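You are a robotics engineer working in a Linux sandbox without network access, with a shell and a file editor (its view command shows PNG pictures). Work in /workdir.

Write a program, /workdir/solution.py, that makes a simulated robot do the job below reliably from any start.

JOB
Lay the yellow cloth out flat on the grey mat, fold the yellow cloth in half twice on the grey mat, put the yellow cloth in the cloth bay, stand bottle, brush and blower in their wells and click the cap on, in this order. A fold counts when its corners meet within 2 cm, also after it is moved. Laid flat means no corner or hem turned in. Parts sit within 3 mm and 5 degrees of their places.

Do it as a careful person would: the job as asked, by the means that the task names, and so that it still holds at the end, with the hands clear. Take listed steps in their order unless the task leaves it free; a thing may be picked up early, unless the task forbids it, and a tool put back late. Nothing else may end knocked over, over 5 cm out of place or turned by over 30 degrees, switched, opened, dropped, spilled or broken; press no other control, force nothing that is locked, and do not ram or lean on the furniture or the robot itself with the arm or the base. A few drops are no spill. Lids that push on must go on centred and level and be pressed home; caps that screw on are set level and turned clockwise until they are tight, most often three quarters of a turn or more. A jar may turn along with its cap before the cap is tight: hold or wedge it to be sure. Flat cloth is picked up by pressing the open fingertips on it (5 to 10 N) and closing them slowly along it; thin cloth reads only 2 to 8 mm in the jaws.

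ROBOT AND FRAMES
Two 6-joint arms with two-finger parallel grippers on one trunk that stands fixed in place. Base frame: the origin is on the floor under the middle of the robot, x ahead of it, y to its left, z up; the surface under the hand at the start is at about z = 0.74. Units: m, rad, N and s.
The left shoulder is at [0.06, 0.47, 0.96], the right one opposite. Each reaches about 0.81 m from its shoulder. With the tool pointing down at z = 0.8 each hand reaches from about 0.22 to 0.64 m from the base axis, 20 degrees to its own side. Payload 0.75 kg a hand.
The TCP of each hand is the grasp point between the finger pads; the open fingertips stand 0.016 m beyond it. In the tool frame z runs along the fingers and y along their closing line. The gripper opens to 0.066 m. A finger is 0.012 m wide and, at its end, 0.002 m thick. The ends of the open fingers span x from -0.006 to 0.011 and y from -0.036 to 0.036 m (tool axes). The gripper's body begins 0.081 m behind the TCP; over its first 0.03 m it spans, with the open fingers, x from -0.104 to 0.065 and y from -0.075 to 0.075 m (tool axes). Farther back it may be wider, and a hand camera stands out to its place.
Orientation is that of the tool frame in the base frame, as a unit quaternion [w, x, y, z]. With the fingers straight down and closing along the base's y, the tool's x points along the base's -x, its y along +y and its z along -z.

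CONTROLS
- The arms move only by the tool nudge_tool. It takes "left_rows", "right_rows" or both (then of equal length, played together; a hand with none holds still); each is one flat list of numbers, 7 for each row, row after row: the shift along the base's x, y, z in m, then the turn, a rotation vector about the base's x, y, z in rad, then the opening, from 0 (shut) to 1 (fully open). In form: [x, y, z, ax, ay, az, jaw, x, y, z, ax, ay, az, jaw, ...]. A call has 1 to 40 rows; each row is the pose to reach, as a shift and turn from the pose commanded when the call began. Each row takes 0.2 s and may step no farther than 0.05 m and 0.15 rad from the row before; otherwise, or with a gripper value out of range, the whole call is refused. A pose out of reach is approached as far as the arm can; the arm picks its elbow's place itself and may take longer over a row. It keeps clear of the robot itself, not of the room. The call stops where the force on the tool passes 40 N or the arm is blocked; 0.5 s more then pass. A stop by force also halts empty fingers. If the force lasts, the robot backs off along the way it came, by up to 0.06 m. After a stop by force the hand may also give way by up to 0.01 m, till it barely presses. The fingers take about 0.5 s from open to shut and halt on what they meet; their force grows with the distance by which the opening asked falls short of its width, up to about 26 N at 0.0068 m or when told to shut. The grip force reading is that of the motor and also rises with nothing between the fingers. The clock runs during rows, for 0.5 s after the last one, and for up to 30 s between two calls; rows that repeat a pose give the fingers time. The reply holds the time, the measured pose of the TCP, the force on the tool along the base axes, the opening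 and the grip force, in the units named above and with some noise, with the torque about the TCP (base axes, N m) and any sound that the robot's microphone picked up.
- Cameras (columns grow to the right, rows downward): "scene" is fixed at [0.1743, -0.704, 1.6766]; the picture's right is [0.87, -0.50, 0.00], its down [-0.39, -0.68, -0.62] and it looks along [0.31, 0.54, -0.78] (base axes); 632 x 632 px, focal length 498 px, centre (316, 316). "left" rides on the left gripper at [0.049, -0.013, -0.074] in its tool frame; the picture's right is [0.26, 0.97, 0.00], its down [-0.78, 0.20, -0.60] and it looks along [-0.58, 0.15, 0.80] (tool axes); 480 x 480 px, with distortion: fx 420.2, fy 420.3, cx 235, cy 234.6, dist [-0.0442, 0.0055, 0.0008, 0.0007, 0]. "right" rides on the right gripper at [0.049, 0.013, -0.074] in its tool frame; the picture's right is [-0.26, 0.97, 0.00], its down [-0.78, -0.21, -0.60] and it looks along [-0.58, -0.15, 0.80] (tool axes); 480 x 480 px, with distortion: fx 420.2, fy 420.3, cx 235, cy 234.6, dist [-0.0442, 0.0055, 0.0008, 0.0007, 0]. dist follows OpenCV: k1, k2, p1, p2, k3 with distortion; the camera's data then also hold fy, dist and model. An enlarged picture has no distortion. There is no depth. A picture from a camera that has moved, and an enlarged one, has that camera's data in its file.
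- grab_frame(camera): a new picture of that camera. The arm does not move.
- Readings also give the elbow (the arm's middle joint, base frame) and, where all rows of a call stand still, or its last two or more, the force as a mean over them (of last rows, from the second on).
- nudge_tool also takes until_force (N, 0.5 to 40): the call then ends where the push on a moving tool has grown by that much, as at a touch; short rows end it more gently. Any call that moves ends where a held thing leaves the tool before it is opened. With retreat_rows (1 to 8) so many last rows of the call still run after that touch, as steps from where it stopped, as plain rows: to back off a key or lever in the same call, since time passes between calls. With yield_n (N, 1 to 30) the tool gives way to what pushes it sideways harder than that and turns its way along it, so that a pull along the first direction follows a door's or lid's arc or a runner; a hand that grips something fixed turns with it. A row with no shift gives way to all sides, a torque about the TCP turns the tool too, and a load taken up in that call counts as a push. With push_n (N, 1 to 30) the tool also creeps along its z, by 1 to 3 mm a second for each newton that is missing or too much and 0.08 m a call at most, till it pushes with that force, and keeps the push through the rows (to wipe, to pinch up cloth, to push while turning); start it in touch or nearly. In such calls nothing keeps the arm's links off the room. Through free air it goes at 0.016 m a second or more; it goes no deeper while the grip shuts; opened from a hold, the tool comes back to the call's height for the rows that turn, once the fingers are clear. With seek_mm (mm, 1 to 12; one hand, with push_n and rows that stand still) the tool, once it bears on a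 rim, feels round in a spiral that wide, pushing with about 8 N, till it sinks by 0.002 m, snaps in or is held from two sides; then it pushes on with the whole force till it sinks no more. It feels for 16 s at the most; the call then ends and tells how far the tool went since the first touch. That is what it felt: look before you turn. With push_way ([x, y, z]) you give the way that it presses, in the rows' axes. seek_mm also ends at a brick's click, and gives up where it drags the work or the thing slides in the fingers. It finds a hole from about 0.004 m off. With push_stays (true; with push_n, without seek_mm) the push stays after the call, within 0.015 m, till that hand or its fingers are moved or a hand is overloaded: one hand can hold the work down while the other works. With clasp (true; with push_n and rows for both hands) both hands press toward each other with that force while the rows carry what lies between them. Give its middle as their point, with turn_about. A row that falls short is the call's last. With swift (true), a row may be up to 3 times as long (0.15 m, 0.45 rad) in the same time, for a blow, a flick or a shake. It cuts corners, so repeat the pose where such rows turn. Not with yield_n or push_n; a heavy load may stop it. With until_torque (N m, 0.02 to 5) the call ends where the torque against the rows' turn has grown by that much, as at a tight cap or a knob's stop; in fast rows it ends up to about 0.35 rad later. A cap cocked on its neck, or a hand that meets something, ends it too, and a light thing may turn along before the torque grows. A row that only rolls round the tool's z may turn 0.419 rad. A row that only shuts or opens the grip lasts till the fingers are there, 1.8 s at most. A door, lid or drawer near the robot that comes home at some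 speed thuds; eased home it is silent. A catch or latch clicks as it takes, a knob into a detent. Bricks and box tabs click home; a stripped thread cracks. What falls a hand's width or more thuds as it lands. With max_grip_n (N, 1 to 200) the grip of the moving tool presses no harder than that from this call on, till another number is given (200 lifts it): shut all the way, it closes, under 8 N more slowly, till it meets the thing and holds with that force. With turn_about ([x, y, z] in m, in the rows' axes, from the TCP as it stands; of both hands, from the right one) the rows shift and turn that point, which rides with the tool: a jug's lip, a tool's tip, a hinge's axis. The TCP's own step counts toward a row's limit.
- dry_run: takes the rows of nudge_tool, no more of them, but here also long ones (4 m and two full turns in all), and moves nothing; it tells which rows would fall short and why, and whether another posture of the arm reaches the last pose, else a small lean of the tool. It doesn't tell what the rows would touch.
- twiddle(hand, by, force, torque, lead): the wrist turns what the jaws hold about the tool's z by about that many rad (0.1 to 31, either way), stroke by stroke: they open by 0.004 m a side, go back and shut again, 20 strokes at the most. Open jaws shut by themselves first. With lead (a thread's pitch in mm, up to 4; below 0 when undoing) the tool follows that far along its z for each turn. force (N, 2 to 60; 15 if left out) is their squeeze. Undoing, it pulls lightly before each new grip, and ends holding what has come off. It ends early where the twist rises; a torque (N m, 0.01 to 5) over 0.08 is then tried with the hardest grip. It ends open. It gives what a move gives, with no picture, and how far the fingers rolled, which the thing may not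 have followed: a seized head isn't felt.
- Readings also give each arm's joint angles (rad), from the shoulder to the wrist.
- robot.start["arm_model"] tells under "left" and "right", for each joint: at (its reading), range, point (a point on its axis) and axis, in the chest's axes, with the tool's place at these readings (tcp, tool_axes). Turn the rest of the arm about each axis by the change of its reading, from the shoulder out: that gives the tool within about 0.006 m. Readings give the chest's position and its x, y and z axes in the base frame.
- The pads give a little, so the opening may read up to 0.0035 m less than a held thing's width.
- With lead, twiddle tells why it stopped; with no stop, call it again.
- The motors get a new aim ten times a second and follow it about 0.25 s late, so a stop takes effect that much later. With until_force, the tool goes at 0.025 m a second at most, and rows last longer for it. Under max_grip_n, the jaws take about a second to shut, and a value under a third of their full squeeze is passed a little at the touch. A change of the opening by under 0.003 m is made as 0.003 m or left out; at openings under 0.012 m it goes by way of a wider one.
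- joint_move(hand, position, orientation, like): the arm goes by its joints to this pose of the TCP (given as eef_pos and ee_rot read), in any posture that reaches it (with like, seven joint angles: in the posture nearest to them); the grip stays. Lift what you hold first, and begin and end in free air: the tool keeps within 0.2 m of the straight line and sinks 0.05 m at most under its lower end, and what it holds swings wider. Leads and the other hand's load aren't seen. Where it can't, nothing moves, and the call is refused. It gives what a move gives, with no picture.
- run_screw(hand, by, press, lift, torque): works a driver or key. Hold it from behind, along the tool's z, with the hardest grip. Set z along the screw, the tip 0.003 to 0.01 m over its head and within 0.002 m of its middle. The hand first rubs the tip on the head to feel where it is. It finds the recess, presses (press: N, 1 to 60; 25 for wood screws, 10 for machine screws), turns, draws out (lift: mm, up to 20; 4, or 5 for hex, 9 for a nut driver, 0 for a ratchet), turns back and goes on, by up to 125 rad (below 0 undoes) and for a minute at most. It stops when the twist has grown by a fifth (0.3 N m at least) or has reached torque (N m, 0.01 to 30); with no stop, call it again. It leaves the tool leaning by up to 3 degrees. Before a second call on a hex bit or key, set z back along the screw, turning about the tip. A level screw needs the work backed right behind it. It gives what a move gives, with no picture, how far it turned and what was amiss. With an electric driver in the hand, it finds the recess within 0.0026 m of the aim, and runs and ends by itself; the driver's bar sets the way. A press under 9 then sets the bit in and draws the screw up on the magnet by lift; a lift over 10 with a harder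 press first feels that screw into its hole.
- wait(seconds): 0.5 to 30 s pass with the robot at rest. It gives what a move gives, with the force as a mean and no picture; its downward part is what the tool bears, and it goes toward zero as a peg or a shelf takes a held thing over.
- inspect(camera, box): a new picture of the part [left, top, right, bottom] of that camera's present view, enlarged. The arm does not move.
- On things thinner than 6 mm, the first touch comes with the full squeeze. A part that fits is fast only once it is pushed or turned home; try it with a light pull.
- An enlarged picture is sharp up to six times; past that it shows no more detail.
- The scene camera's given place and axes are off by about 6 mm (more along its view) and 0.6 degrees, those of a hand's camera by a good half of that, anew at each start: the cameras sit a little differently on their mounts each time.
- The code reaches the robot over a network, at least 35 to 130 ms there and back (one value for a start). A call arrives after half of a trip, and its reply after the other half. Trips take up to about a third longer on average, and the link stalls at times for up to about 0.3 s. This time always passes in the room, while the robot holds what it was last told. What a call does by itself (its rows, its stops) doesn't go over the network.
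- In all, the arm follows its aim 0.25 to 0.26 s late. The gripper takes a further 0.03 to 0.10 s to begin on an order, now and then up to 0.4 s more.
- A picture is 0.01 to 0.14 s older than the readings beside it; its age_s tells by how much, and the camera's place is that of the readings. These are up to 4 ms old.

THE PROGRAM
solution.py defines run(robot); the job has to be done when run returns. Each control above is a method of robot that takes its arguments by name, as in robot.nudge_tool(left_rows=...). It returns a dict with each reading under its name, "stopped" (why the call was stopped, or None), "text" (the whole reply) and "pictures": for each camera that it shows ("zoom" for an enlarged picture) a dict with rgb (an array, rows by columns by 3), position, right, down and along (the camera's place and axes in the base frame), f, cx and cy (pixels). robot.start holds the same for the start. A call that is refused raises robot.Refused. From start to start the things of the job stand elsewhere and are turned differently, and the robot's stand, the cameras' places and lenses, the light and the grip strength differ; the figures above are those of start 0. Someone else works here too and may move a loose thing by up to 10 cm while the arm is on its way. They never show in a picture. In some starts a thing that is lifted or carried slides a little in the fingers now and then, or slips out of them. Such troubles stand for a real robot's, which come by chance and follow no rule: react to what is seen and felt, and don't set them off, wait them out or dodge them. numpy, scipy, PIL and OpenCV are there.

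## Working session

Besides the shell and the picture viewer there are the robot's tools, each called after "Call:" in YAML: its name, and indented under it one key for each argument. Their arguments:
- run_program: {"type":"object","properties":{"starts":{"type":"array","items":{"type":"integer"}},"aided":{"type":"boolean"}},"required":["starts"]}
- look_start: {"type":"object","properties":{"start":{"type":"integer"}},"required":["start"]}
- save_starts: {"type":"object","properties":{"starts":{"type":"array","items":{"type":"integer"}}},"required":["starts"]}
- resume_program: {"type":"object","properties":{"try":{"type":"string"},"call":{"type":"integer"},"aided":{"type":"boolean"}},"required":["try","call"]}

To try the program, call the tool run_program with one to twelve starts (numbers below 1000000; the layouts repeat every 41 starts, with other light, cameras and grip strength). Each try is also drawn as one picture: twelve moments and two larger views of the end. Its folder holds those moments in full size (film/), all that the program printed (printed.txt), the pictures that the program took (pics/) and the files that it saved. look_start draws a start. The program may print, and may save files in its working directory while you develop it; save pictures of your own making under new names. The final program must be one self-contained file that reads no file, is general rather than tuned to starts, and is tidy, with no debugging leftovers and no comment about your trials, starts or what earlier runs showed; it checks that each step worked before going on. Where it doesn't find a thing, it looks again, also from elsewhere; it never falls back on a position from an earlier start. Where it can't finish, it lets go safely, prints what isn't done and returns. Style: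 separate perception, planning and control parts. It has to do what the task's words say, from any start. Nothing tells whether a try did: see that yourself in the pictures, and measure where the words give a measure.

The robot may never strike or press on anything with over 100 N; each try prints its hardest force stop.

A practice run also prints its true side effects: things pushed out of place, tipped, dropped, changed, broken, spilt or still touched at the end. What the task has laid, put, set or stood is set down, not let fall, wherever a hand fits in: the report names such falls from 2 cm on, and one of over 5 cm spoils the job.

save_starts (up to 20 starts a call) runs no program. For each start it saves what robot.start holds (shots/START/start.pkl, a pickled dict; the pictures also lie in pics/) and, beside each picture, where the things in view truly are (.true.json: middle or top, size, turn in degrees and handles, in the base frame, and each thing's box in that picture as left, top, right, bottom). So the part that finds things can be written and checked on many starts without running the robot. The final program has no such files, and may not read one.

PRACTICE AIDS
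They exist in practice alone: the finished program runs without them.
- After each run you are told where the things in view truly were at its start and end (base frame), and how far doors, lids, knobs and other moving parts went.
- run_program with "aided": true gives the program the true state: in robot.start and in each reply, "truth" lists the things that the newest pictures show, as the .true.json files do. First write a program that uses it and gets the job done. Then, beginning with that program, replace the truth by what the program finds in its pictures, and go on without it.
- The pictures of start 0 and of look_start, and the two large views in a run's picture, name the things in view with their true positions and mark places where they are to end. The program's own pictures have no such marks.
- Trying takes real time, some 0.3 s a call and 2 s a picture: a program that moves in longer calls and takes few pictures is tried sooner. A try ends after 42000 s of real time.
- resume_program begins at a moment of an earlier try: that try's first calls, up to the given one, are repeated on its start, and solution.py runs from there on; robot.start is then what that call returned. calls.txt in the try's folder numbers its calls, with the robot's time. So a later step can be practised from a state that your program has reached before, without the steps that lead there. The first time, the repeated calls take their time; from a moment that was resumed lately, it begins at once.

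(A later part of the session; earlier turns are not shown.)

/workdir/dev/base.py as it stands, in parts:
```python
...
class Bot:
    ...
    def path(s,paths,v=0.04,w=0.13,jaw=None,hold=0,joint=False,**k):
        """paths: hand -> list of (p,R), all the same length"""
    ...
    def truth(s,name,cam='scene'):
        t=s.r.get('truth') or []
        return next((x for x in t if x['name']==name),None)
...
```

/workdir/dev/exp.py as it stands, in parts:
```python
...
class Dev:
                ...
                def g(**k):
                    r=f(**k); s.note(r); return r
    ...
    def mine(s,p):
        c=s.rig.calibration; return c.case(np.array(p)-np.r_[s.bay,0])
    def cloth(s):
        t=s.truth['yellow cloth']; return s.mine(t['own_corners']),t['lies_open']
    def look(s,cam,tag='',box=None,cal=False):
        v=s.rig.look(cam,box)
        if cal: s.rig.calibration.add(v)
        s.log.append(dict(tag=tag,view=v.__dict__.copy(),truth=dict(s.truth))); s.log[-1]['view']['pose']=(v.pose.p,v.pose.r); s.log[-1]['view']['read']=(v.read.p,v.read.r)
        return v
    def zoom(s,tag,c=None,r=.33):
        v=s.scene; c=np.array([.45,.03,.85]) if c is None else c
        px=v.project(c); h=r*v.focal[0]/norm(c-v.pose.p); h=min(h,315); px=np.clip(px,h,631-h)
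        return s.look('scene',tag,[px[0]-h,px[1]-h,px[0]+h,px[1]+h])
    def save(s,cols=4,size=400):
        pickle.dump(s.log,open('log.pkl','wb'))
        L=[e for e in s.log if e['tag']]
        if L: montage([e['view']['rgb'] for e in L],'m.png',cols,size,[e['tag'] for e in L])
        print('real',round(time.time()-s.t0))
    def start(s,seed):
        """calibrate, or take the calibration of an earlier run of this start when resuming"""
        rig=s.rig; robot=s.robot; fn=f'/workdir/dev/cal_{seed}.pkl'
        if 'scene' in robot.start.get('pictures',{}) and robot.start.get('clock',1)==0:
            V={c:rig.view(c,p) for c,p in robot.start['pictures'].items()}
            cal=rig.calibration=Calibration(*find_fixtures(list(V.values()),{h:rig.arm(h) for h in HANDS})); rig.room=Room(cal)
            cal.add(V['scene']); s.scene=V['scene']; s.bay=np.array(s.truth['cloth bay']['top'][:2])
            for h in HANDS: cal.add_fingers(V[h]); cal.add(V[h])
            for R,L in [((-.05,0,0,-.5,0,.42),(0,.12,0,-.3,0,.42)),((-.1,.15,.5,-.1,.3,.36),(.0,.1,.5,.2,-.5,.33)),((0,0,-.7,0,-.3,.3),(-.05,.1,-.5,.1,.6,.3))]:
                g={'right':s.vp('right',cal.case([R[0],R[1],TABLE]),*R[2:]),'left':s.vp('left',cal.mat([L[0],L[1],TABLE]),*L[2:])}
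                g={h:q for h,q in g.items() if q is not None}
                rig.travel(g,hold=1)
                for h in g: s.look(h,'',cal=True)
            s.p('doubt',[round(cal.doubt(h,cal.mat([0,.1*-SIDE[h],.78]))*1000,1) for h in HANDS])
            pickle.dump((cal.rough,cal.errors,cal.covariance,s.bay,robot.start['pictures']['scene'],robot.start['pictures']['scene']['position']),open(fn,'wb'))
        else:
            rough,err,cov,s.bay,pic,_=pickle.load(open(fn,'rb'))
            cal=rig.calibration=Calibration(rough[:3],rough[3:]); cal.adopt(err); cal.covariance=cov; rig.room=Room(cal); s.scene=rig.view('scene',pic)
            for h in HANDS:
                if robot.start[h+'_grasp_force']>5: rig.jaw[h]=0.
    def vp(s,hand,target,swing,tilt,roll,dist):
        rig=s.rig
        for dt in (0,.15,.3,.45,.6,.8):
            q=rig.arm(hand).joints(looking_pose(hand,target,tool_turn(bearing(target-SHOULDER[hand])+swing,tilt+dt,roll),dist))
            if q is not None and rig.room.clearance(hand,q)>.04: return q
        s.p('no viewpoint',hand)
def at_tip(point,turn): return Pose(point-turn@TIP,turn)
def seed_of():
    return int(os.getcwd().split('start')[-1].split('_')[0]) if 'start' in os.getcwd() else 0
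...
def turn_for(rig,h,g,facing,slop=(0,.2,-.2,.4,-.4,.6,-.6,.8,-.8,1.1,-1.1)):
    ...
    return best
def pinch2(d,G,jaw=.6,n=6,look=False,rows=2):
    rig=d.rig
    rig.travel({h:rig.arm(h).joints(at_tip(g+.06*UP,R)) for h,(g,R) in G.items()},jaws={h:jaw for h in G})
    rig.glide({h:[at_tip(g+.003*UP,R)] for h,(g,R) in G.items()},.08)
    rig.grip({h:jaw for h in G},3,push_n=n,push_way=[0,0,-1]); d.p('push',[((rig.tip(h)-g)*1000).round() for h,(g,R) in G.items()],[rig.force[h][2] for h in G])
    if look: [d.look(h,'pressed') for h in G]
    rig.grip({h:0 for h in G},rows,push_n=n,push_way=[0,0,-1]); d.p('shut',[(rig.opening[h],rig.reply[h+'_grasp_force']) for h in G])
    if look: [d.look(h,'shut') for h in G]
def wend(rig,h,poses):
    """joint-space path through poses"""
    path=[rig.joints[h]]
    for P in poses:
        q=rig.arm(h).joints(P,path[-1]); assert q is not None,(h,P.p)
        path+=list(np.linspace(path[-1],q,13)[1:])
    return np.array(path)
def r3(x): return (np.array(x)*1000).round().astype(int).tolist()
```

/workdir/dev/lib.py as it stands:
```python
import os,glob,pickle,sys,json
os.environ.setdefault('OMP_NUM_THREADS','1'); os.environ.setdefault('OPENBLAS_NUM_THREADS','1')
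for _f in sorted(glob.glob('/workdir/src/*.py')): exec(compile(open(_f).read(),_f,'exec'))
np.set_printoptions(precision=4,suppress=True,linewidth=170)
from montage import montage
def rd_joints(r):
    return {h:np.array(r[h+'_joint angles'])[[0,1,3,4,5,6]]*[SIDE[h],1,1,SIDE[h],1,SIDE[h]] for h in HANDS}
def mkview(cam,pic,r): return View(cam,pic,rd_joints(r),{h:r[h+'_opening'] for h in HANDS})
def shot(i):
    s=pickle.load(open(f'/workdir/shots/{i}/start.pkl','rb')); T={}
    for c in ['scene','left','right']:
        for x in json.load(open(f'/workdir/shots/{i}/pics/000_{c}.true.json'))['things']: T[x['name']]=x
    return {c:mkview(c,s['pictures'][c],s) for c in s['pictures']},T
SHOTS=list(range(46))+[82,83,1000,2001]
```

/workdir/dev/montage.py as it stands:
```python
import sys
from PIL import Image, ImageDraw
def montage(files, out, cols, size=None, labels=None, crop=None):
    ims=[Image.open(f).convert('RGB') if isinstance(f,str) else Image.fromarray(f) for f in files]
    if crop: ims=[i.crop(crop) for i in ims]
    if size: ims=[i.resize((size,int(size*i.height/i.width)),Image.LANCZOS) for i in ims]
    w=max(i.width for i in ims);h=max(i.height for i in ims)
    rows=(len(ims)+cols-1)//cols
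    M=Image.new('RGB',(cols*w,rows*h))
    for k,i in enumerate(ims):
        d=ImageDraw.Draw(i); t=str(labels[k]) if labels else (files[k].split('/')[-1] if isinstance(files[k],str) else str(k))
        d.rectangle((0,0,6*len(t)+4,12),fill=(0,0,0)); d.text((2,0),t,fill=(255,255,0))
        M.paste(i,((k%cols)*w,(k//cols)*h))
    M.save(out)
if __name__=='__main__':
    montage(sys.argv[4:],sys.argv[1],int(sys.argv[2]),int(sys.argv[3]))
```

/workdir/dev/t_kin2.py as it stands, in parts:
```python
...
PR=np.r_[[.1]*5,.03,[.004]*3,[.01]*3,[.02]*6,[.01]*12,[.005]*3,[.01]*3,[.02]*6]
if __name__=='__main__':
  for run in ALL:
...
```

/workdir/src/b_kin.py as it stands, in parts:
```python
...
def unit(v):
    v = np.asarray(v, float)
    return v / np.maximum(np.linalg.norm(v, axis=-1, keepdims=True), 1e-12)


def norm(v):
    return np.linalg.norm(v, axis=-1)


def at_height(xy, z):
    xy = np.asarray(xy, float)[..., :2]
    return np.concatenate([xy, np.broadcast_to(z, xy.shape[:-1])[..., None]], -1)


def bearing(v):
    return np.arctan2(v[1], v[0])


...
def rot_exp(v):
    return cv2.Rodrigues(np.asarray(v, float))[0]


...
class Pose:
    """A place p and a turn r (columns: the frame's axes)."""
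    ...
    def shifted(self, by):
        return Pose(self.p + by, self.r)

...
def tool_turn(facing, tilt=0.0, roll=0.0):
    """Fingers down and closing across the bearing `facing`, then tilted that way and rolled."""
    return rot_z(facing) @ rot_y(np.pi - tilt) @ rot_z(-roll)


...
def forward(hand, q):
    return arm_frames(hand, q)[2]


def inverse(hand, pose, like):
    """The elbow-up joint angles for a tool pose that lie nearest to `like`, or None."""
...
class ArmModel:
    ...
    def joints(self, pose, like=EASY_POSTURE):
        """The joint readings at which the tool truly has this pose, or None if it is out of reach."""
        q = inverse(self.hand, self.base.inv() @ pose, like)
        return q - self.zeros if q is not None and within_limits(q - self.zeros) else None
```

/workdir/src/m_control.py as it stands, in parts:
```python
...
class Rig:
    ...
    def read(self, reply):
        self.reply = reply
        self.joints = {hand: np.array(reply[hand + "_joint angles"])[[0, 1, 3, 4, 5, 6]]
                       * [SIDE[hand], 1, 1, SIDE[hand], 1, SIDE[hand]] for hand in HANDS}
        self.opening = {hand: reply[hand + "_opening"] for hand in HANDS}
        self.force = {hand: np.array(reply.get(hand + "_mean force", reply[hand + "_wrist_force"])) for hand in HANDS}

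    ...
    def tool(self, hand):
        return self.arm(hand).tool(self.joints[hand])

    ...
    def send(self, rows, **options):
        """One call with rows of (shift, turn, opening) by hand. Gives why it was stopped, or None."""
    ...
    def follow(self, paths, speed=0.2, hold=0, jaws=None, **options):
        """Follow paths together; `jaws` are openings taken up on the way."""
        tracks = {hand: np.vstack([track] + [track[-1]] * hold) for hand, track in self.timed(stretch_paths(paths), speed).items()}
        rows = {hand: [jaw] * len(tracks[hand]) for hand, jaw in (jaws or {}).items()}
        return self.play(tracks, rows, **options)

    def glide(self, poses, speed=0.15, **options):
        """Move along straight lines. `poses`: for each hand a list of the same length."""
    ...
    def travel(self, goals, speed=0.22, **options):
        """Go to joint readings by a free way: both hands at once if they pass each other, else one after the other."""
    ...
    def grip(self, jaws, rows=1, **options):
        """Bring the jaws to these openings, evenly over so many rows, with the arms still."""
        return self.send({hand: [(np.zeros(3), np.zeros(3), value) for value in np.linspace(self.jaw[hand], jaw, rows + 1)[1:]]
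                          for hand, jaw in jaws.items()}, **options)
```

View /workdir/runs/009_start9/film.png

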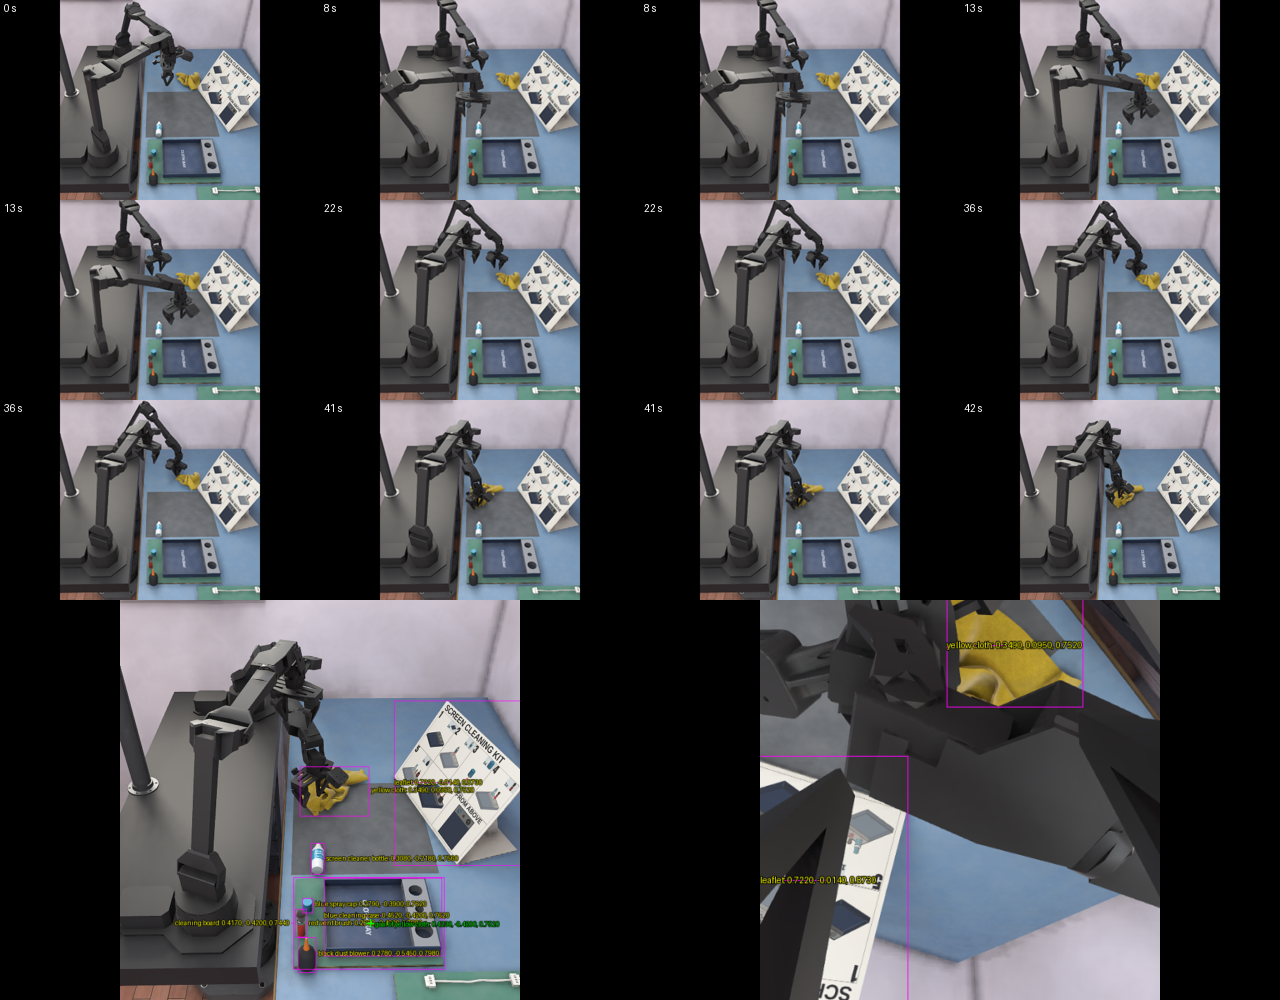

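View /workdir/dev/m1.png

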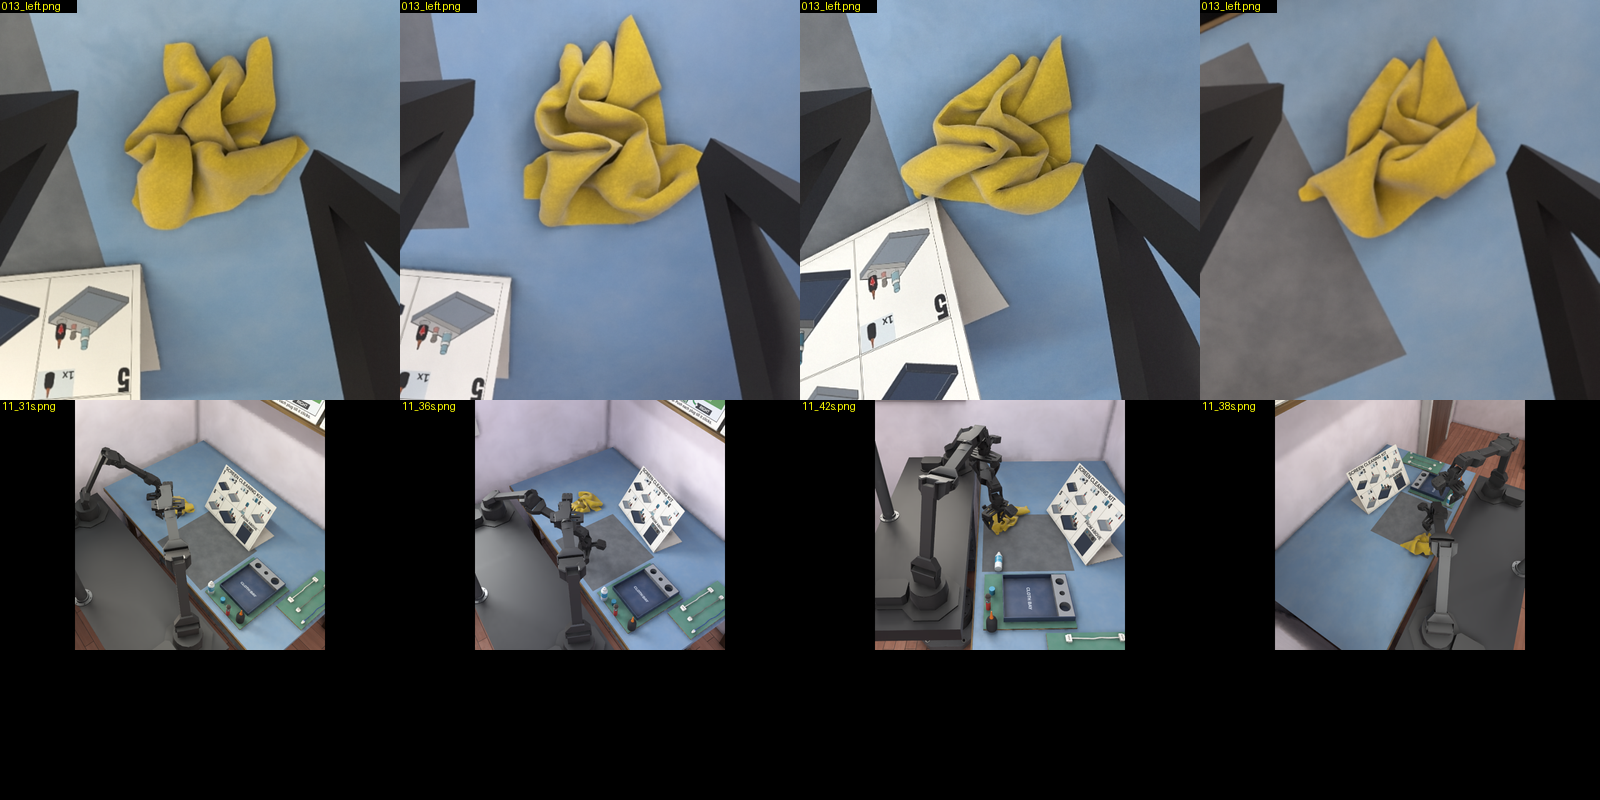

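```bash
cd /workdir; cat > dev/mock.py <<'E'
"""kinematic stand-in for the robot: python mock.py START [file]"""
import sys,os,copy,runpy; sys.path.insert(0,'/workdir/dev')
from lib import *
class Mock:
    class Refused(Exception): pass
    def __init__(s,seed):
        s.start=pickle.load(open(f'/workdir/shots/{seed}/start.pkl','rb')); V,s.T=shot(seed)
        s.start['truth']=list(s.T.values()); s.r={k:v for k,v in s.start.items() if k!='pictures'}
        s.q=rd_joints(s.start); s.held={}; s.t=0; s.n=0
        for h in HANDS: s.r[h+'_opening']=.066
    def reply(s,pics=None):
        r=dict(s.r); r['clock']=s.t; r['stopped']=None; r['pictures']=pics or {}; r['truth']=copy.deepcopy(list(s.T.values())); s.n+=1
        for h in HANDS:
            q=s.q[h]*[SIDE[h],1,1,SIDE[h],1,SIDE[h]]; r[h+'_joint angles']=list(np.insert(q,2,0))
        return r
    def nudge_tool(s,**k):
        n=0
        for h in HANDS:
            if h+'_rows' not in k: continue
            rows=np.array(k[h+'_rows']).reshape(-1,7); assert 1<=len(rows)<=40; assert n in (0,len(rows)); n=len(rows)
            P0=forward(h,s.q[h]); last=P0
            for row in rows:
                P=Pose(P0.p+row[:3],rot_exp(row[3:6])@P0.r); g=last.gap(P); assert g[0]<=.0505 and g[1]<=.151,('row too long',g); last=P
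                q=inverse(h,P,s.q[h])
                if q is not None: s.q[h]=q
                else: print('mock: out of reach',h,P.p)
            C=s.T['yellow cloth']['own_corners']; tip=forward(h,s.q[h])(TIP)
            if rows[-1,6]<.02 and h not in s.held: s.held[h]=int(norm(np.array(C)-tip).argmin())
            if rows[-1,6]>.1: s.held.pop(h,None)
            if h in s.held: C[s.held[h]]=list(tip)
            s.r[h+'_opening']=max(.066*rows[-1,6],.003)
        s.t+=n*.2+.5
        return s.reply()
    def wait(s,seconds): s.t+=seconds; return s.reply()
    def grab_frame(s,camera):
        p=dict(s.start['pictures'][camera]); 
        if camera!='scene':
            P=forward(camera,s.q[camera])@CAMERA_MOUNT[camera]; p.update(position=P.p,right=P.r[:,0],down=P.r[:,1],along=P.r[:,2],rgb=p['rgb']*0+90)
        return s.reply({camera:p})
    def inspect(s,camera,box): return s.grab_frame(camera)
if __name__=='__main__':
    import traceback
    for seed in sys.argv[1].split(','):
        d=f'/tmp/mock_start{seed}'; os.makedirs(d,exist_ok=True); os.chdir(d); m=Mock(int(seed)); os.environ['MOCK']='1'
        print('== start',seed)
        try: runpy.run_path(sys.argv[2] if len(sys.argv)>2 else '/workdir/solution.py')['run'](m)
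        except Exception: print(traceback.format_exc()[-700:])
        print('sim',round(m.t),'calls',m.n)
E
python - <<'E'
s=open('/workdir/dev/exp.py').read()
s=s.replace("fn=f'/workdir/dev/cal_{seed}.pkl'","fn=f'/workdir/dev/cal_{seed}.pkl' if not os.environ.get('MOCK') else '/tmp/cal.pkl'")
s=s.replace("""    rig.grip({h:0 for h in G},rows,push_n=n,push_way=[0,0,-1]); d.p('shut',[(rig.opening[h],rig.reply[h+'_grasp_force']) for h in G])""",
"""    rig.send({h:[(np.array([0,0,1e-4*(k%2)]),np.zeros(3),max(0,jaw*(1-(k+1)/rows))) for k in range(rows+2)] for h in G}); d.p('shut',[(rig.opening[h],rig.reply[h+'_grasp_force'],rig.force[h][2]) for h in G])""")
s=s.replace("def pinch2(d,G,jaw=.6,n=6,look=False,rows=2):","def pinch2(d,G,jaw=.6,n=6,look=False,rows=8):")
s+='''
def park(rig,h): return rig.arm(h).joints(Pose([.36,-.42*SIDE[h],1.05],tool_turn(0,0)))
'''
open('/workdir/dev/exp.py','w').write(s)
E
cat > solution.py <<'E'
import sys; sys.path.insert(0,'/workdir/dev')
from exp import *
def run(robot):
    d=Dev(robot); rig=d.rig
    try:
        d.start(seed_of()); cal=rig.calibration
        cen=d.mine(d.truth['yellow cloth']['centre']); h='left'
        rig.travel({'left':d.vp('left',cen,0,-.5,0,.36),'right':park(rig,'right')})
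        d.look('left','heap'); C,o=d.cloth()
        w=unit(at_height(cen-C[0],0)); g=at_height(C[0]+.02*w,TABLE)
        b=turn_for(rig,h,g,bearing(w)); d.p('corner',b[2:])
        pinch2(d,{h:(g,b[1])},jaw=.7,look=True)
        T=np.array([cal.mat.p[0]-.12,min(-.0,g[1]-.2),TABLE]); mid=np.array([min(g[0]-.04,T[0]+.03),(g[1]*2+T[1])/3,TABLE+.04]); mid[0]=max(mid[0],T[0]-.02)
        f2=min(bearing(cen-T),.7)
        rig.follow({h:wend(rig,h,[at_tip(g-.015*w+.03*UP,b[1]),at_tip(mid,tool_turn((b[2]+f2)/2)),at_tip(T+.025*UP,tool_turn(f2)),at_tip(T+.006*UP,tool_turn(f2))])},.15); d.p(rig.opening[h])
        rig.grip({h:.5}); rig.glide({h:[rig.tool(h).shifted(.06*UP)]},jaws={h:1})
        rig.travel({'left':d.vp('left',T+[.05,.12,0],0,-.5,0,.45)}); d.look('left','dragged'); C,o=d.cloth(); d.p(r3(C),o)
        cen=d.mine(d.truth['yellow cloth']['centre']); G={}
        for h,k,s in (('right',0,1),('left',3,-1)):
            w=unit(at_height(cen-C[k],0)); g=at_height(C[k]+.02*w,TABLE); b=turn_for(rig,h,g,bearing(w)); G[h]=(g,b[1]); d.p(h,b[2:])
        pinch2(d,G,jaw=.7,look=True)
        F=cal.mat([-.035,.03,TABLE]); S={'left':1,'right':-1}
        def hold(h,x,z,half,t=.3): 
            for dt in (0,.15,.3,.45,.6,.8,1):
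                P=at_tip(np.array([x,F[1]+S[h]*half,TABLE+z]),tool_turn(-S[h]*np.pi/4,t+dt))
                if rig.arm(h).joints(P.shifted(np.array([.01,-.01*S[h],0]))) is not None: break
            return P
        rig.follow({h:wend(rig,h,[rig.tool(h).shifted(.07*UP),hold(h,F[0],.33,.10)]) for h in G}); d.zoom('lifted'); d.p(rig.opening,r3(d.cloth()[0]))
        for half in (.11,.16):
            rig.glide({h:[at_tip(np.array([F[0],F[1]+S[h]*half,TABLE+.33]),rig.tool(h).r)] for h in G},.06,**({'until_force':5} if half>.12 else {})); gap=norm(rig.tip('left')-rig.tip('right')); d.p('gap',r3(gap),rig.force)
        d.zoom('taut'); d.p(rig.opening,r3(d.cloth()[0])); half=gap/2-.005
        x1=F[0]+.13; x0=F[0]-.135
        rig.glide({h:[hold(h,x1,.32,half),hold(h,x1-.05,.23,half),hold(h,x0+.05,.05,half,.2),hold(h,x0,.01,half,.1)] for h in G},.14)
        d.zoom('laid'); d.p(r3(d.cloth()[0]),d.cloth()[1])
        rig.grip({h:.5 for h in G}); rig.glide({h:[rig.tool(h).shifted(.06*UP)] for h in G},jaws={h:1 for h in G})
        rig.travel({h:d.vp(h,F,0,-.2,0,.5) for h in G}); [d.look(h,'flat') for h in G]; d.p(r3(d.cloth()[0]),d.cloth()[1],r3(F))
    finally: d.save(6,300)
E
cd dev; python mock.py 3,7,9,38,20,16,17,6 2>&1 | grep -v '^\[' 
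```

```text
== start 3
real 2
e 33, in zoom
    return s.look('scene',tag,[px[0]-h,px[1]-h,px[0]+h,px[1]+h])
           ~~~~~~^^^^^^^^^^^^^^^^^^^^^^^^^^^^^^^^^^^^^^^^^^^^^^^
  File "/workdir/dev/exp.py", line 26, in look
    v=s.rig.look(cam,box)
  File "/workdir/src/m_control.py", line 43, in look
    reply = self.robot.inspect(camera=camera, box=[int(round(edge)) for edge in box])
  File "/workdir/dev/exp.py", line 12, in g
    r=f(**k); s.note(r); return r
  File "/workdir/dev/mock.py", line 40, in inspect
    def inspect(s,camera,box): return s.grab_frame(camera)
                                      ~~~~~~~~~~~~^^^^^^^^
TypeError: Dev.__init__.<locals>.wrapf.<locals>.g() takes 0 positional arguments but 1 was given

sim 41 calls 31
== start 7
real 2
e 33, in zoom
    return s.look('scene',tag,[px[0]-h,px[1]-h,px[0]+h,px[1]+h])
           ~~~~~~^^^^^^^^^^^^^^^^^^^^^^^^^^^^^^^^^^^^^^^^^^^^^^^
  File "/workdir/dev/exp.py", line 26, in look
    v=s.rig.look(cam,box)
  File "/workdir/src/m_control.py", line 43, in look
    reply = self.robot.inspect(camera=camera, box=[int(round(edge)) for edge in box])
  File "/workdir/dev/exp.py", line 12, in g
    r=f(**k); s.note(r); return r
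  File "/workdir/dev/mock.py", line 40, in inspect
    def inspect(s,camera,box): return s.grab_frame(camera)
                                      ~~~~~~~~~~~~^^^^^^^^
TypeError: Dev.__init__.<locals>.wrapf.<locals>.g() takes 0 positional arguments but 1 was given

sim 41 calls 31
== start 9
real 2
e 33, in zoom
    return s.look('scene',tag,[px[0]-h,px[1]-h,px[0]+h,px[1]+h])
           ~~~~~~^^^^^^^^^^^^^^^^^^^^^^^^^^^^^^^^^^^^^^^^^^^^^^^
  File "/workdir/dev/exp.py", line 26, in look
    v=s.rig.look(cam,box)
  File "/workdir/src/m_control.py", line 43, in look
    reply = self.robot.inspect(camera=camera, box=[int(round(edge)) for edge in box])
  File "/workdir/dev/exp.py", line 12, in g
    r=f(**k); s.note(r); return r
  File "/workdir/dev/mock.py", line 40, in inspect
    def inspect(s,camera,box): return s.grab_frame(camera)
                                      ~~~~~~~~~~~~^^^^^^^^
TypeError: Dev.__init__.<locals>.wrapf.<locals>.g() takes 0 positional arguments but 1 was given

sim 41 calls 31
== start 38
real 2
e 33, in zoom
    return s.look('scene',tag,[px[0]-h,px[1]-h,px[0]+h,px[1]+h])
           ~~~~~~^^^^^^^^^^^^^^^^^^^^^^^^^^^^^^^^^^^^^^^^^^^^^^^
  File "/workdir/dev/exp.py", line 26, in look
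    v=s.rig.look(cam,box)
  File "/workdir/src/m_control.py", line 43, in look
    reply = self.robot.inspect(camera=camera, box=[int(round(edge)) for edge in box])
  File "/workdir/dev/exp.py", line 12, in g
    r=f(**k); s.note(r); return r
  File "/workdir/dev/mock.py", line 40, in inspect
    def inspect(s,camera,box): return s.grab_frame(camera)
                                      ~~~~~~~~~~~~^^^^^^^^
TypeError: Dev.__init__.<locals>.wrapf.<locals>.g() takes 0 positional arguments but 1 was given

sim 41 calls 31
== start 20
real 2
e 33, in zoom
    return s.look('scene',tag,[px[0]-h,px[1]-h,px[0]+h,px[1]+h])
           ~~~~~~^^^^^^^^^^^^^^^^^^^^^^^^^^^^^^^^^^^^^^^^^^^^^^^
  File "/workdir/dev/exp.py", line 26, in look
    v=s.rig.look(cam,box)
  File "/workdir/src/m_control.py", line 43, in look
    reply = self.robot.inspect(camera=camera, box=[int(round(edge)) for edge in box])
  File "/workdir/dev/exp.py", line 12, in g
    r=f(**k); s.note(r); return r
  File "/workdir/dev/mock.py", line 40, in inspect
    def inspect(s,camera,box): return s.grab_frame(camera)
                                      ~~~~~~~~~~~~^^^^^^^^
TypeError: Dev.__init__.<locals>.wrapf.<locals>.g() takes 0 positional arguments but 1 was given

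sim 40 calls 31
== start 16
real 2
e 33, in zoom
    return s.look('scene',tag,[px[0]-h,px[1]-h,px[0]+h,px[1]+h])
           ~~~~~~^^^^^^^^^^^^^^^^^^^^^^^^^^^^^^^^^^^^^^^^^^^^^^^
  File "/workdir/dev/exp.py", line 26, in look
    v=s.rig.look(cam,box)
  File "/workdir/src/m_control.py", line 43, in look
    reply = self.robot.inspect(camera=camera, box=[int(round(edge)) for edge in box])
  File "/workdir/dev/exp.py", line 12, in g
    r=f(**k); s.note(r); return r
  File "/workdir/dev/mock.py", line 40, in inspect
    def inspect(s,camera,box): return s.grab_frame(camera)
                                      ~~~~~~~~~~~~^^^^^^^^
TypeError: Dev.__init__.<locals>.wrapf.<locals>.g() takes 0 positional arguments but 1 was given

sim 41 calls 31
== start 17
real 3
e 33, in zoom
    return s.look('scene',tag,[px[0]-h,px[1]-h,px[0]+h,px[1]+h])
           ~~~~~~^^^^^^^^^^^^^^^^^^^^^^^^^^^^^^^^^^^^^^^^^^^^^^^
  File "/workdir/dev/exp.py", line 26, in look
    v=s.rig.look(cam,box)
  File "/workdir/src/m_control.py", line 43, in look
    reply = self.robot.inspect(camera=camera, box=[int(round(edge)) for edge in box])
  File "/workdir/dev/exp.py", line 12, in g
    r=f(**k); s.note(r); return r
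  File "/workdir/dev/mock.py", line 40, in inspect
    def inspect(s,camera,box): return s.grab_frame(camera)
                                      ~~~~~~~~~~~~^^^^^^^^
TypeError: Dev.__init__.<locals>.wrapf.<locals>.g() takes 0 positional arguments but 1 was given

sim 40 calls 31
== start 6
real 2
e 33, in zoom
    return s.look('scene',tag,[px[0]-h,px[1]-h,px[0]+h,px[1]+h])
           ~~~~~~^^^^^^^^^^^^^^^^^^^^^^^^^^^^^^^^^^^^^^^^^^^^^^^
  File "/workdir/dev/exp.py", line 26, in look
    v=s.rig.look(cam,box)
  File "/workdir/src/m_control.py", line 43, in look
    reply = self.robot.inspect(camera=camera, box=[int(round(edge)) for edge in box])
  File "/workdir/dev/exp.py", line 12, in g
    r=f(**k); s.note(r); return r
  File "/workdir/dev/mock.py", line 40, in inspect
    def inspect(s,camera,box): return s.grab_frame(camera)
                                      ~~~~~~~~~~~~^^^^^^^^
TypeError: Dev.__init__.<locals>.wrapf.<locals>.g() takes 0 positional arguments but 1 was given

sim 41 calls 31
```

```bash
cd /workdir/dev; sed -i 's/return s.grab_frame(camera)$/return Mock.grab_frame(s,camera)/; s/print(traceback.format_exc()\[-700:\])/print([(f.filename.split("\/")[-1],f.lineno) for f in traceback.extract_tb(sys.exc_info()[2])[1:]],repr(sys.exc_info()[1]))/' mock.py; python mock.py 3,7,9,38,20,16,17,6 2>&1 | grep -v '^\[[0-9 ]\|^real'
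```

```text
== start 3
sim 53 calls 42
== start 7
sim 55 calls 43
== start 9
sim 55 calls 43
== start 38
sim 55 calls 43
== start 20
sim 51 calls 42
== start 16
sim 55 calls 43
== start 17
sim 52 calls 42
== start 6
sim 52 calls 42
```

Call:
run_program:
  starts: [2,3,7,16,24,38]
  aided: true

```text
start 2: the program ran to its end; ended at 70 s after 43 calls; force stops 0; side effects: none; picture: runs/010_start2/film.png
truly, at the start (base frame, m): yellow cloth middle [0.498, 0.123, 0.76], its own corners [[0.409, 0.2, 0.75], [0.433, 0.126, 0.741], [0.521, 0.012, 0.742], [0.519, 0.205, 0.752]], 24% lying open; cloth bay top [0.473, -0.47, 0.752], turned -90.0 degrees; screen cleaner bottle middle [0.323, -0.343, 0.799], turned 158.0 degrees; red vent brush middle [0.329, -0.498, 0.79], turned -90.0 degrees; black dust blower middle [0.329, -0.565, 0.798], turned -90.0 degrees; blue spray cap middle [0.329, -0.44, 0.762], turned -90.0 degrees; cleaning board middle [0.467, -0.47, 0.744], turned -90.0 degrees; blue cleaning case middle [0.502, -0.47, 0.762], turned -90.0 degrees; white lead plug middle [0.596, -0.643, 0.752], turned 0.0 degrees
truly, at the end (base frame, m): yellow cloth middle [0.448, -0.095, 0.747], its own corners [[0.299, -0.202, 0.742], [0.529, -0.147, 0.741], [0.569, 0.066, 0.743], [0.308, 0.035, 0.747]], 70% lying open; grey mat top [0.485, -0.12, 0.74], turned -90.0 degrees; cloth bay top [0.473, -0.47, 0.752], turned -90.0 degrees; screen cleaner bottle middle [0.323, -0.343, 0.799], turned 158.0 degrees; red vent brush middle [0.329, -0.498, 0.79], turned -90.0 degrees; black dust blower middle [0.329, -0.565, 0.798], turned -90.0 degrees; blue spray cap middle [0.329, -0.44, 0.762], turned -90.0 degrees
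[12] doubt [np.float64(1.8), np.float64(1.5)]
[15] corner (np.float64(-0.71), 0, 0)
[21] push [array([-2.,  1.,  1.])] [np.float64(10.23)]
[28] shut [(0.0012, 33.0, np.float64(11.9))]
[31] 0.0012
[37] [[360, -23, 749], [388, 56, 751], [555, 22, 742], [497, 228, 742]] 0.36
[37] right (np.float64(0.74), 0, 0)
[37] left (np.float64(-1.8), 0, 0)
[44] push [array([-1.,  2., -0.]), array([ 0., -2.,  3.])] [np.float64(8.37), np.float64(8.88)]
[47] shut [(0.0016, 33.9, np.float64(14.3)), (0.0023, 32.6, np.float64(9.5))]
[50] {'left': 0.0023, 'right': 0.0016} [[434, -197, 1060], [454, -119, 810], [430, 62, 806], [433, 30, 1064]]
[52] gap 219 {'left': array([-1.5,  0.3, -6.7]), 'right': array([-2.3, -1.2, -6. ])}
[52] STOP stopped in row 1 (left hand): the force on the tool changed by as much as was asked; the commanded pose now lies on the row's line, as far along as the tool got
[52] gap 223 {'left': array([-6.6,  8.8, -4.8]), 'right': array([-5.7, -4.3, -5.8])}
[52] {'left': 0.0023, 'right': 0.0016} [[443, -212, 1071], [421, -169, 822], [464, 70, 819], [434, 37, 1078]]
[57] [[310, -204, 749], [533, -144, 741], [573, 69, 743], [310, 21, 756]] 0.68
[70] [[303, -200, 742], [533, -144, 741], [573, 69, 743], [312, 37, 747]] 0.7 [455, -87, 740]
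real 394

start 3: the program ran to its end; ended at 75 s after 43 calls; force stops 0; side effects: none; picture: runs/010_start3/film.png
truly, at the start (base frame, m): yellow cloth middle [0.528, 0.272, 0.758], its own corners [[0.437, 0.341, 0.745], [0.431, 0.246, 0.741], [0.608, 0.191, 0.742], [0.555, 0.381, 0.741]], 24% lying open; cloth bay top [0.473, -0.42, 0.752], turned -90.0 degrees; screen cleaner bottle middle [0.318, -0.313, 0.799], turned 10.0 degrees; red vent brush middle [0.304, -0.456, 0.79], turned 25.0 degrees; black dust blower middle [0.329, -0.515, 0.798], turned -90.0 degrees; blue spray cap middle [0.329, -0.39, 0.762], turned -90.0 degrees; cleaning board middle [0.467, -0.42, 0.744], turned -90.0 degrees; blue cleaning case middle [0.502, -0.42, 0.762], turned -90.0 degrees
truly, at the end (base frame, m): yellow cloth middle [0.46, -0.024, 0.748], its own corners [[0.319, -0.163, 0.756], [0.625, -0.147, 0.741], [0.442, 0.055, 0.741], [0.314, 0.076, 0.741]], 61% lying open; grey mat top [0.485, -0.07, 0.74], turned -90.0 degrees; cloth bay top [0.473, -0.42, 0.752], turned -90.0 degrees; screen cleaner bottle middle [0.318, -0.313, 0.799], turned 10.0 degrees; red vent brush middle [0.304, -0.456, 0.79], turned 25.0 degrees; black dust blower middle [0.329, -0.515, 0.798], turned -90.0 degrees; blue spray cap middle [0.329, -0.39, 0.762], turned -90.0 degrees
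[13] doubt [np.float64(2.2), np.float64(1.3)]
[16] corner (np.float64(-0.65), 0, 0)
[22] push [array([-0.,  1.,  2.])] [np.float64(11.96)]
[29] shut [(0.0034, 2.6, np.float64(8.9))]
[34] 0.002
[40] [[389, -24, 750], [485, 14, 741], [567, 171, 749], [328, 165, 741]] 0.27
[40] right (np.float64(1.17), 0, 0)
[40] left (np.float64(-0.52), 0, 0)
[47] push [array([17., -8.,  8.]), array([-4.,  5.,  2.])] [np.float64(10.18), np.float64(12.07)]
[55] shut [(0.0017, 25.3, np.float64(9.1)), (0.0039, 3.3, np.float64(12.3))]
[58] {'left': 0.0022, 'right': 0.0017} [[421, -130, 1056], [492, -138, 774], [404, 69, 823], [452, 60, 1070]]
[60] gap 220 {'left': array([ 12.7, -14.5,   6.2]), 'right': array([-10.9,  -9.5,  -7.9])}
[60] STOP stopped in row 1 (right hand): the force on the tool changed by as much as was asked; the commanded pose now lies on the row's line, as far along as the tool got
[61] gap 229 {'left': array([-8. ,  9.4, -7.6]), 'right': array([-0.4, -1.6, -1.5])}
[61] {'left': 0.0022, 'right': 0.0017} [[455, -162, 1068], [497, -147, 779], [405, 119, 841], [449, 84, 1085]]
[66] [[322, -156, 744], [633, -150, 741], [450, 53, 741], [322, 70, 755]] 0.58
[74] [[327, -165, 756], [633, -150, 741], [451, 53, 741], [323, 74, 741]] 0.61 [460, -42, 740]
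real 473

start 7: the program ran to its end; ended at 67 s after 43 calls; force stops 0; side effects: none; picture: runs/010_start7/film.png
truly, at the start (base frame, m): yellow cloth middle [0.58, 0.338, 0.759], its own corners [[0.463, 0.362, 0.747], [0.513, 0.298, 0.741], [0.648, 0.248, 0.742], [0.602, 0.436, 0.741]], 28% lying open; cloth bay top [0.473, -0.37, 0.752], turned -90.0 degrees; screen cleaner bottle middle [0.307, -0.289, 0.799], turned -148.0 degrees; red vent brush middle [0.304, -0.39, 0.79], turned 98.0 degrees; black dust blower middle [0.328, -0.486, 0.798], turned -170.0 degrees; blue spray cap middle [0.329, -0.34, 0.762], turned -90.0 degrees; cleaning board middle [0.467, -0.37, 0.744], turned -90.0 degrees; blue cleaning case middle [0.502, -0.37, 0.762], turned -90.0 degrees; white lead plug middle [0.596, -0.543, 0.752], turned 0.0 degrees; grey lead plug middle [0.583, -0.603, 0.752], turned -2.0 degrees; white lead middle [0.69, -0.543, 0.751]
truly, at the end (base frame, m): yellow cloth middle [0.443, 0.049, 0.745], its own corners [[0.307, -0.105, 0.748], [0.605, -0.054, 0.755], [0.494, 0.122, 0.741], [0.335, 0.115, 0.741]], 69% lying open; grey mat top [0.485, -0.02, 0.74], turned -90.0 degrees; cloth bay top [0.473, -0.37, 0.752], turned -90.0 degrees; screen cleaner bottle middle [0.307, -0.289, 0.799], turned -148.0 degrees; red vent brush middle [0.304, -0.39, 0.79], turned 98.0 degrees; black dust blower middle [0.328, -0.486, 0.798], turned -170.0 degrees; blue spray cap middle [0.329, -0.34, 0.762], turned -90.0 degrees
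[12] doubt [np.float64(1.3), np.float64(1.6)]
[14] corner (np.float64(-0.19), 0, 0)
[20] push [array([-1.,  1., -0.])] [np.float64(10.35)]
[25] shut [(0.0015, 33.3, np.float64(15.8))]
[29] 0.0013
[35] [[374, -21, 748], [434, 90, 741], [632, 219, 742], [374, 237, 741]] 0.49
[35] right (np.float64(1.13), 0, 0)
[35] left (np.float64(-0.82), 0, 0)
[42] push [array([0., 1., 0.]), array([ 1., -2.,  2.])] [np.float64(8.25), np.float64(10.52)]
[50] shut [(0.0067, 5.1, np.float64(13.2)), (0.0019, 33.3, np.float64(13.0))]
[53] {'left': 0.0019, 'right': 0.0019} [[434, -100, 1067], [468, -81, 796], [412, 128, 795], [422, 107, 1025]]
[53] gap 219 {'left': array([ 0.7, -0.6, -6.3]), 'right': array([ 4.6,  6.1, -1.7])}
[53] STOP stopped in row 1 (left hand): the force on the tool changed by as much as was asked; the commanded pose now lies on the row's line, as far along as the tool got
[54] gap 220 {'left': array([-10.7,  10.1,  -7.6]), 'right': array([-13. , -11. , -10.8])}
[54] {'left': 0.0019, 'right': 0.0019} [[434, -109, 1080], [459, -83, 807], [423, 143, 801], [424, 118, 1032]]
[60] [[311, -100, 749], [602, -52, 755], [489, 123, 742], [321, 95, 741]] 0.66
[67] [[305, -106, 748], [602, -52, 755], [490, 123, 741], [331, 115, 741]] 0.69 [447, 11, 740]
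real 399

start 16: the program crashed; ended at 45 s after 32 calls; force stops 0; side effects: none; picture: runs/010_start16/film.png
truly, at the start (base frame, m): yellow cloth middle [0.41, 0.174, 0.76], its own corners [[0.318, 0.222, 0.747], [0.342, 0.174, 0.741], [0.465, 0.068, 0.743], [0.413, 0.272, 0.741]], 21% lying open; grey mat top [0.435, -0.17, 0.74], turned -90.0 degrees; cloth bay top [0.423, -0.52, 0.752], turned -90.0 degrees; screen cleaner bottle middle [0.279, -0.425, 0.799], turned -90.0 degrees; red vent brush middle [0.383, -0.38, 0.782], turned -71.0 degrees; black dust blower middle [0.276, -0.584, 0.798], turned 170.0 degrees; blue spray cap middle [0.279, -0.49, 0.762], turned -90.0 degrees; cleaning board middle [0.417, -0.52, 0.744], turned -90.0 degrees; blue cleaning case middle [0.452, -0.52, 0.762], turned -90.0 degrees; leaflet middle [0.74, -0.3, 0.873], turned -99.0 degrees
truly, at the end (base frame, m): yellow cloth middle [0.356, 0.075, 0.757], its own corners [[0.306, -0.025, 0.751], [0.321, 0.027, 0.741], [0.482, 0.105, 0.751], [0.262, 0.093, 0.741]], 21% lying open; grey mat top [0.435, -0.17, 0.74], turned -90.0 degrees; cloth bay top [0.423, -0.52, 0.752], turned -90.0 degrees; screen cleaner bottle middle [0.279, -0.425, 0.799], turned -90.0 degrees; red vent brush middle [0.383, -0.38, 0.782], turned -71.0 degrees; black dust blower middle [0.276, -0.584, 0.798], turned 170.0 degrees; blue spray cap middle [0.279, -0.49, 0.762], turned -90.0 degrees
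[13] doubt [inf, np.float64(1.3)]
[16] corner (np.float64(-0.48), 0, 0)
[21] push [array([-0., -1.,  2.])] [np.float64(12.34)]
[25] shut [(0.002, 27.4, np.float64(18.2))]
[28] 0.002
[35] [[302, -27, 751], [318, 25, 741], [479, 102, 751], [259, 91, 741]] 0.21
[35] right (np.float64(1.1), 0, 0)
[35] left (np.float64(-0.19), 0, 0)
[41] push [array([ 41., -25.,  43.]), array([ 1.,  9., 39.])] [np.float64(6.1), np.float64(3.09)]
[44] shut [(0.0, 21.5, np.float64(4.4)), (0.0, 21.9, np.float64(2.0))]
[45] {'left': 0.0, 'right': 0.0} [[302, -27, 751], [318, 25, 741], [479, 102, 751], [259, 91, 741]]
real 218
Traceback (most recent call last):
  File "solution.py", line 30, in run
    rig.glide({h:[at_tip(np.array([F[0],F[1]+S[h]*half,TABLE+.33]),rig.tool(h).r)] for h in G},.06,**({'until_force':5} if half>.12 else {})); gap=norm(rig.tip('left')-rig.tip('right')); d.p('gap',r3(gap),rig.force)
    ~~~~~~~~~^^^^^^^^^^^^^^^^^^^^^^^^^^^^^^^^^^^^^^^^^^^^^^^^^^^^^^^^^^^^^^^^^^^^^^^^^^^^^^^^^^^^^^^^^^^^^^^^^^^^^^^^^^^^^^^^^^^^^^^^^^^^^^^^
  File "/workdir/src/m_control.py", line 120, in glide
    raise Failed("a pose is out of reach")
lib.Failed: a pose is out of reach

start 24: the program crashed; ended at 46 s after 32 calls; force stops 0; side effects: screen cloth is still touched; picture: runs/010_start24/film.png
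truly, at the start (base frame, m): yellow cloth middle [0.468, 0.249, 0.759], its own corners [[0.349, 0.257, 0.747], [0.408, 0.193, 0.746], [0.59, 0.211, 0.745], [0.441, 0.353, 0.741]], 22% lying open; grey mat top [0.485, -0.07, 0.74], turned -90.0 degrees; cloth bay top [0.473, -0.42, 0.752], turned -90.0 degrees; screen cleaner bottle middle [0.3, -0.445, 0.799], turned 164.0 degrees; red vent brush middle [0.346, -0.46, 0.79], turned 88.0 degrees; black dust blower middle [0.326, -0.544, 0.798], turned 5.0 degrees; blue spray cap middle [0.339, -0.339, 0.762], turned 138.0 degrees; cleaning board middle [0.467, -0.42, 0.744], turned -90.0 degrees; blue cleaning case middle [0.502, -0.42, 0.762], turned -90.0 degrees
truly, at the end (base frame, m): yellow cloth middle [0.411, 0.102, 0.757], its own corners [[0.384, -0.028, 0.741], [0.456, 0.041, 0.741], [0.518, 0.216, 0.75], [0.309, 0.11, 0.746]], 25% lying open; grey mat top [0.485, -0.07, 0.74], turned -90.0 degrees; cloth bay top [0.473, -0.42, 0.752], turned -90.0 degrees; screen cleaner bottle middle [0.3, -0.445, 0.799], turned 164.0 degrees; red vent brush middle [0.346, -0.46, 0.79], turned 88.0 degrees; black dust blower middle [0.326, -0.544, 0.798], turned 5.0 degrees; blue spray cap middle [0.339, -0.339, 0.762], turned 138.0 degrees; leaflet middle [0.752, -0.044, 0.873], turned -88.0 degrees; cleaning board middle [0.467, -0.42, 0.744], turned -90.0 degrees; blue cleaning case middle [0.502, -0.42, 0.762], turned -90.0 degrees
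[13] doubt [np.float64(2.0), np.float64(1.6)]
[15] corner (np.float64(-0.06), 0, 0)
[21] push [array([2., 0., 2.])] [np.float64(14.29)]
[21] STOP stopped in row 6 (left hand): the held thing left the tool; the commanded pose is now the measured one
[23] shut [(0.0116, 0.0, np.float64(3.3))]
[26] 0.002
[32] [[380, -23, 746], [457, 43, 741], [519, 218, 750], [304, 107, 741]] 0.25
[32] right (np.float64(1.33), 0, 0)
[32] left (np.float64(-0.02), 0, 0)
[39] push [array([ 27., -12.,  11.]), array([-2.,  5.,  4.])] [np.float64(12.94), np.float64(12.38)]
[45] shut [(0.0, 25.5, np.float64(11.7)), (0.002, 33.3, np.float64(7.3))]
[46] {'left': 0.002, 'right': 0.0} [[385, -26, 741], [457, 43, 741], [518, 218, 750], [309, 111, 746]]
real 227
Traceback (most recent call last):
  File "solution.py", line 30, in run
    rig.glide({h:[at_tip(np.array([F[0],F[1]+S[h]*half,TABLE+.33]),rig.tool(h).r)] for h in G},.06,**({'until_force':5} if half>.12 else {})); gap=norm(rig.tip('left')-rig.tip('right')); d.p('gap',r3(gap),rig.force)
    ~~~~~~~~~^^^^^^^^^^^^^^^^^^^^^^^^^^^^^^^^^^^^^^^^^^^^^^^^^^^^^^^^^^^^^^^^^^^^^^^^^^^^^^^^^^^^^^^^^^^^^^^^^^^^^^^^^^^^^^^^^^^^^^^^^^^^^^^^
  File "/workdir/src/m_control.py", line 120, in glide
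    raise Failed("a pose is out of reach")
lib.Failed: a pose is out of reach

start 38: the program ran to its end; ended at 63 s after 43 calls; force stops 0; side effects: none; picture: runs/010_start38/film.png
truly, at the start (base frame, m): yellow cloth middle [0.383, 0.229, 0.76], its own corners [[0.298, 0.294, 0.752], [0.318, 0.241, 0.741], [0.396, 0.105, 0.742], [0.373, 0.315, 0.75]], 21% lying open; grey mat top [0.435, -0.07, 0.74], turned -90.0 degrees; cloth bay top [0.423, -0.42, 0.752], turned -90.0 degrees; screen cleaner bottle middle [0.282, -0.307, 0.799], turned 33.0 degrees; red vent brush middle [0.287, -0.442, 0.79], turned -96.0 degrees; black dust blower middle [0.279, -0.515, 0.798], turned -90.0 degrees; blue spray cap middle [0.279, -0.39, 0.762], turned -90.0 degrees; cleaning board middle [0.417, -0.42, 0.744], turned -90.0 degrees; blue cleaning case middle [0.452, -0.42, 0.762], turned -90.0 degrees
truly, at the end (base frame, m): yellow cloth middle [0.36, 0.091, 0.758], its own corners [[0.315, -0.021, 0.75], [0.315, 0.038, 0.741], [0.491, 0.125, 0.741], [0.284, 0.065, 0.758]], 21% lying open; grey mat top [0.435, -0.07, 0.74], turned -90.0 degrees; cloth bay top [0.423, -0.42, 0.752], turned -90.0 degrees; screen cleaner bottle middle [0.282, -0.307, 0.799], turned 33.0 degrees; black dust blower middle [0.279, -0.515, 0.798], turned -90.0 degrees
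[13] doubt [np.float64(1.3), np.float64(1.1)]
[16] corner (np.float64(-0.66), 0, 0)
[21] push [array([-0., -1.,  1.])] [np.float64(15.12)]
[26] shut [(0.0019, 32.8, np.float64(15.2))]
[29] 0.0016
[35] [[312, -20, 750], [313, 39, 741], [489, 125, 741], [282, 66, 758]] 0.21
[35] right (np.float64(1.18), 0, 0)
[35] left (np.float64(0.31), 0, 0)
[39] STOP stopped in row 2 (left hand): the arm was blocked (hand on the other arm); the commanded pose is now the measured one
[41] push [array([ 55., -48., 121.]), array([ -0.,  14., 123.])] [np.float64(2.11), np.float64(2.25)]
[43] shut [(0.0, 23.5, np.float64(2.6)), (0.0, 25.7, np.float64(0.2))]
[46] {'left': 0.0, 'right': 0.0} [[312, -20, 750], [313, 39, 741], [489, 125, 741], [282, 66, 758]]
[47] gap 219 {'left': array([ 11.1, -15.4,   7.2]), 'right': array([ 9.2, 10.5,  5.7])}
[50] gap 319 {'left': array([  9.6, -12.5,   5.1]), 'right': array([8.8, 9.1, 5.4])}
[50] {'left': 0.0, 'right': 0.0} [[312, -20, 750], [313, 39, 741], [489, 125, 741], [282, 66, 758]]
[55] [[312, -20, 750], [313, 39, 741], [489, 125, 741], [282, 66, 758]] 0.21
[62] [[312, -20, 750], [313, 39, 741], [489, 125, 741], [282, 66, 758]] 0.21 [397, -40, 740]
real 249
```

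```bash
cd /workdir; python - <<'E'
import sys; sys.path.insert(0,'dev')
from lib import *
ims=[];lab=[]
for s in (2,3,7):
    L=[e for e in pickle.load(open(f'runs/010_start{s}/log.pkl','rb')) if e['tag']]
    for k in (1,2,3,4,5,7,9,10,11,12): ims.append(L[k]['view']['rgb']); lab.append(f'{s} '+L[k]['tag'])
montage(ims,'dev/m1.png',5,300,lab)
E
```

```text
(no output)
```

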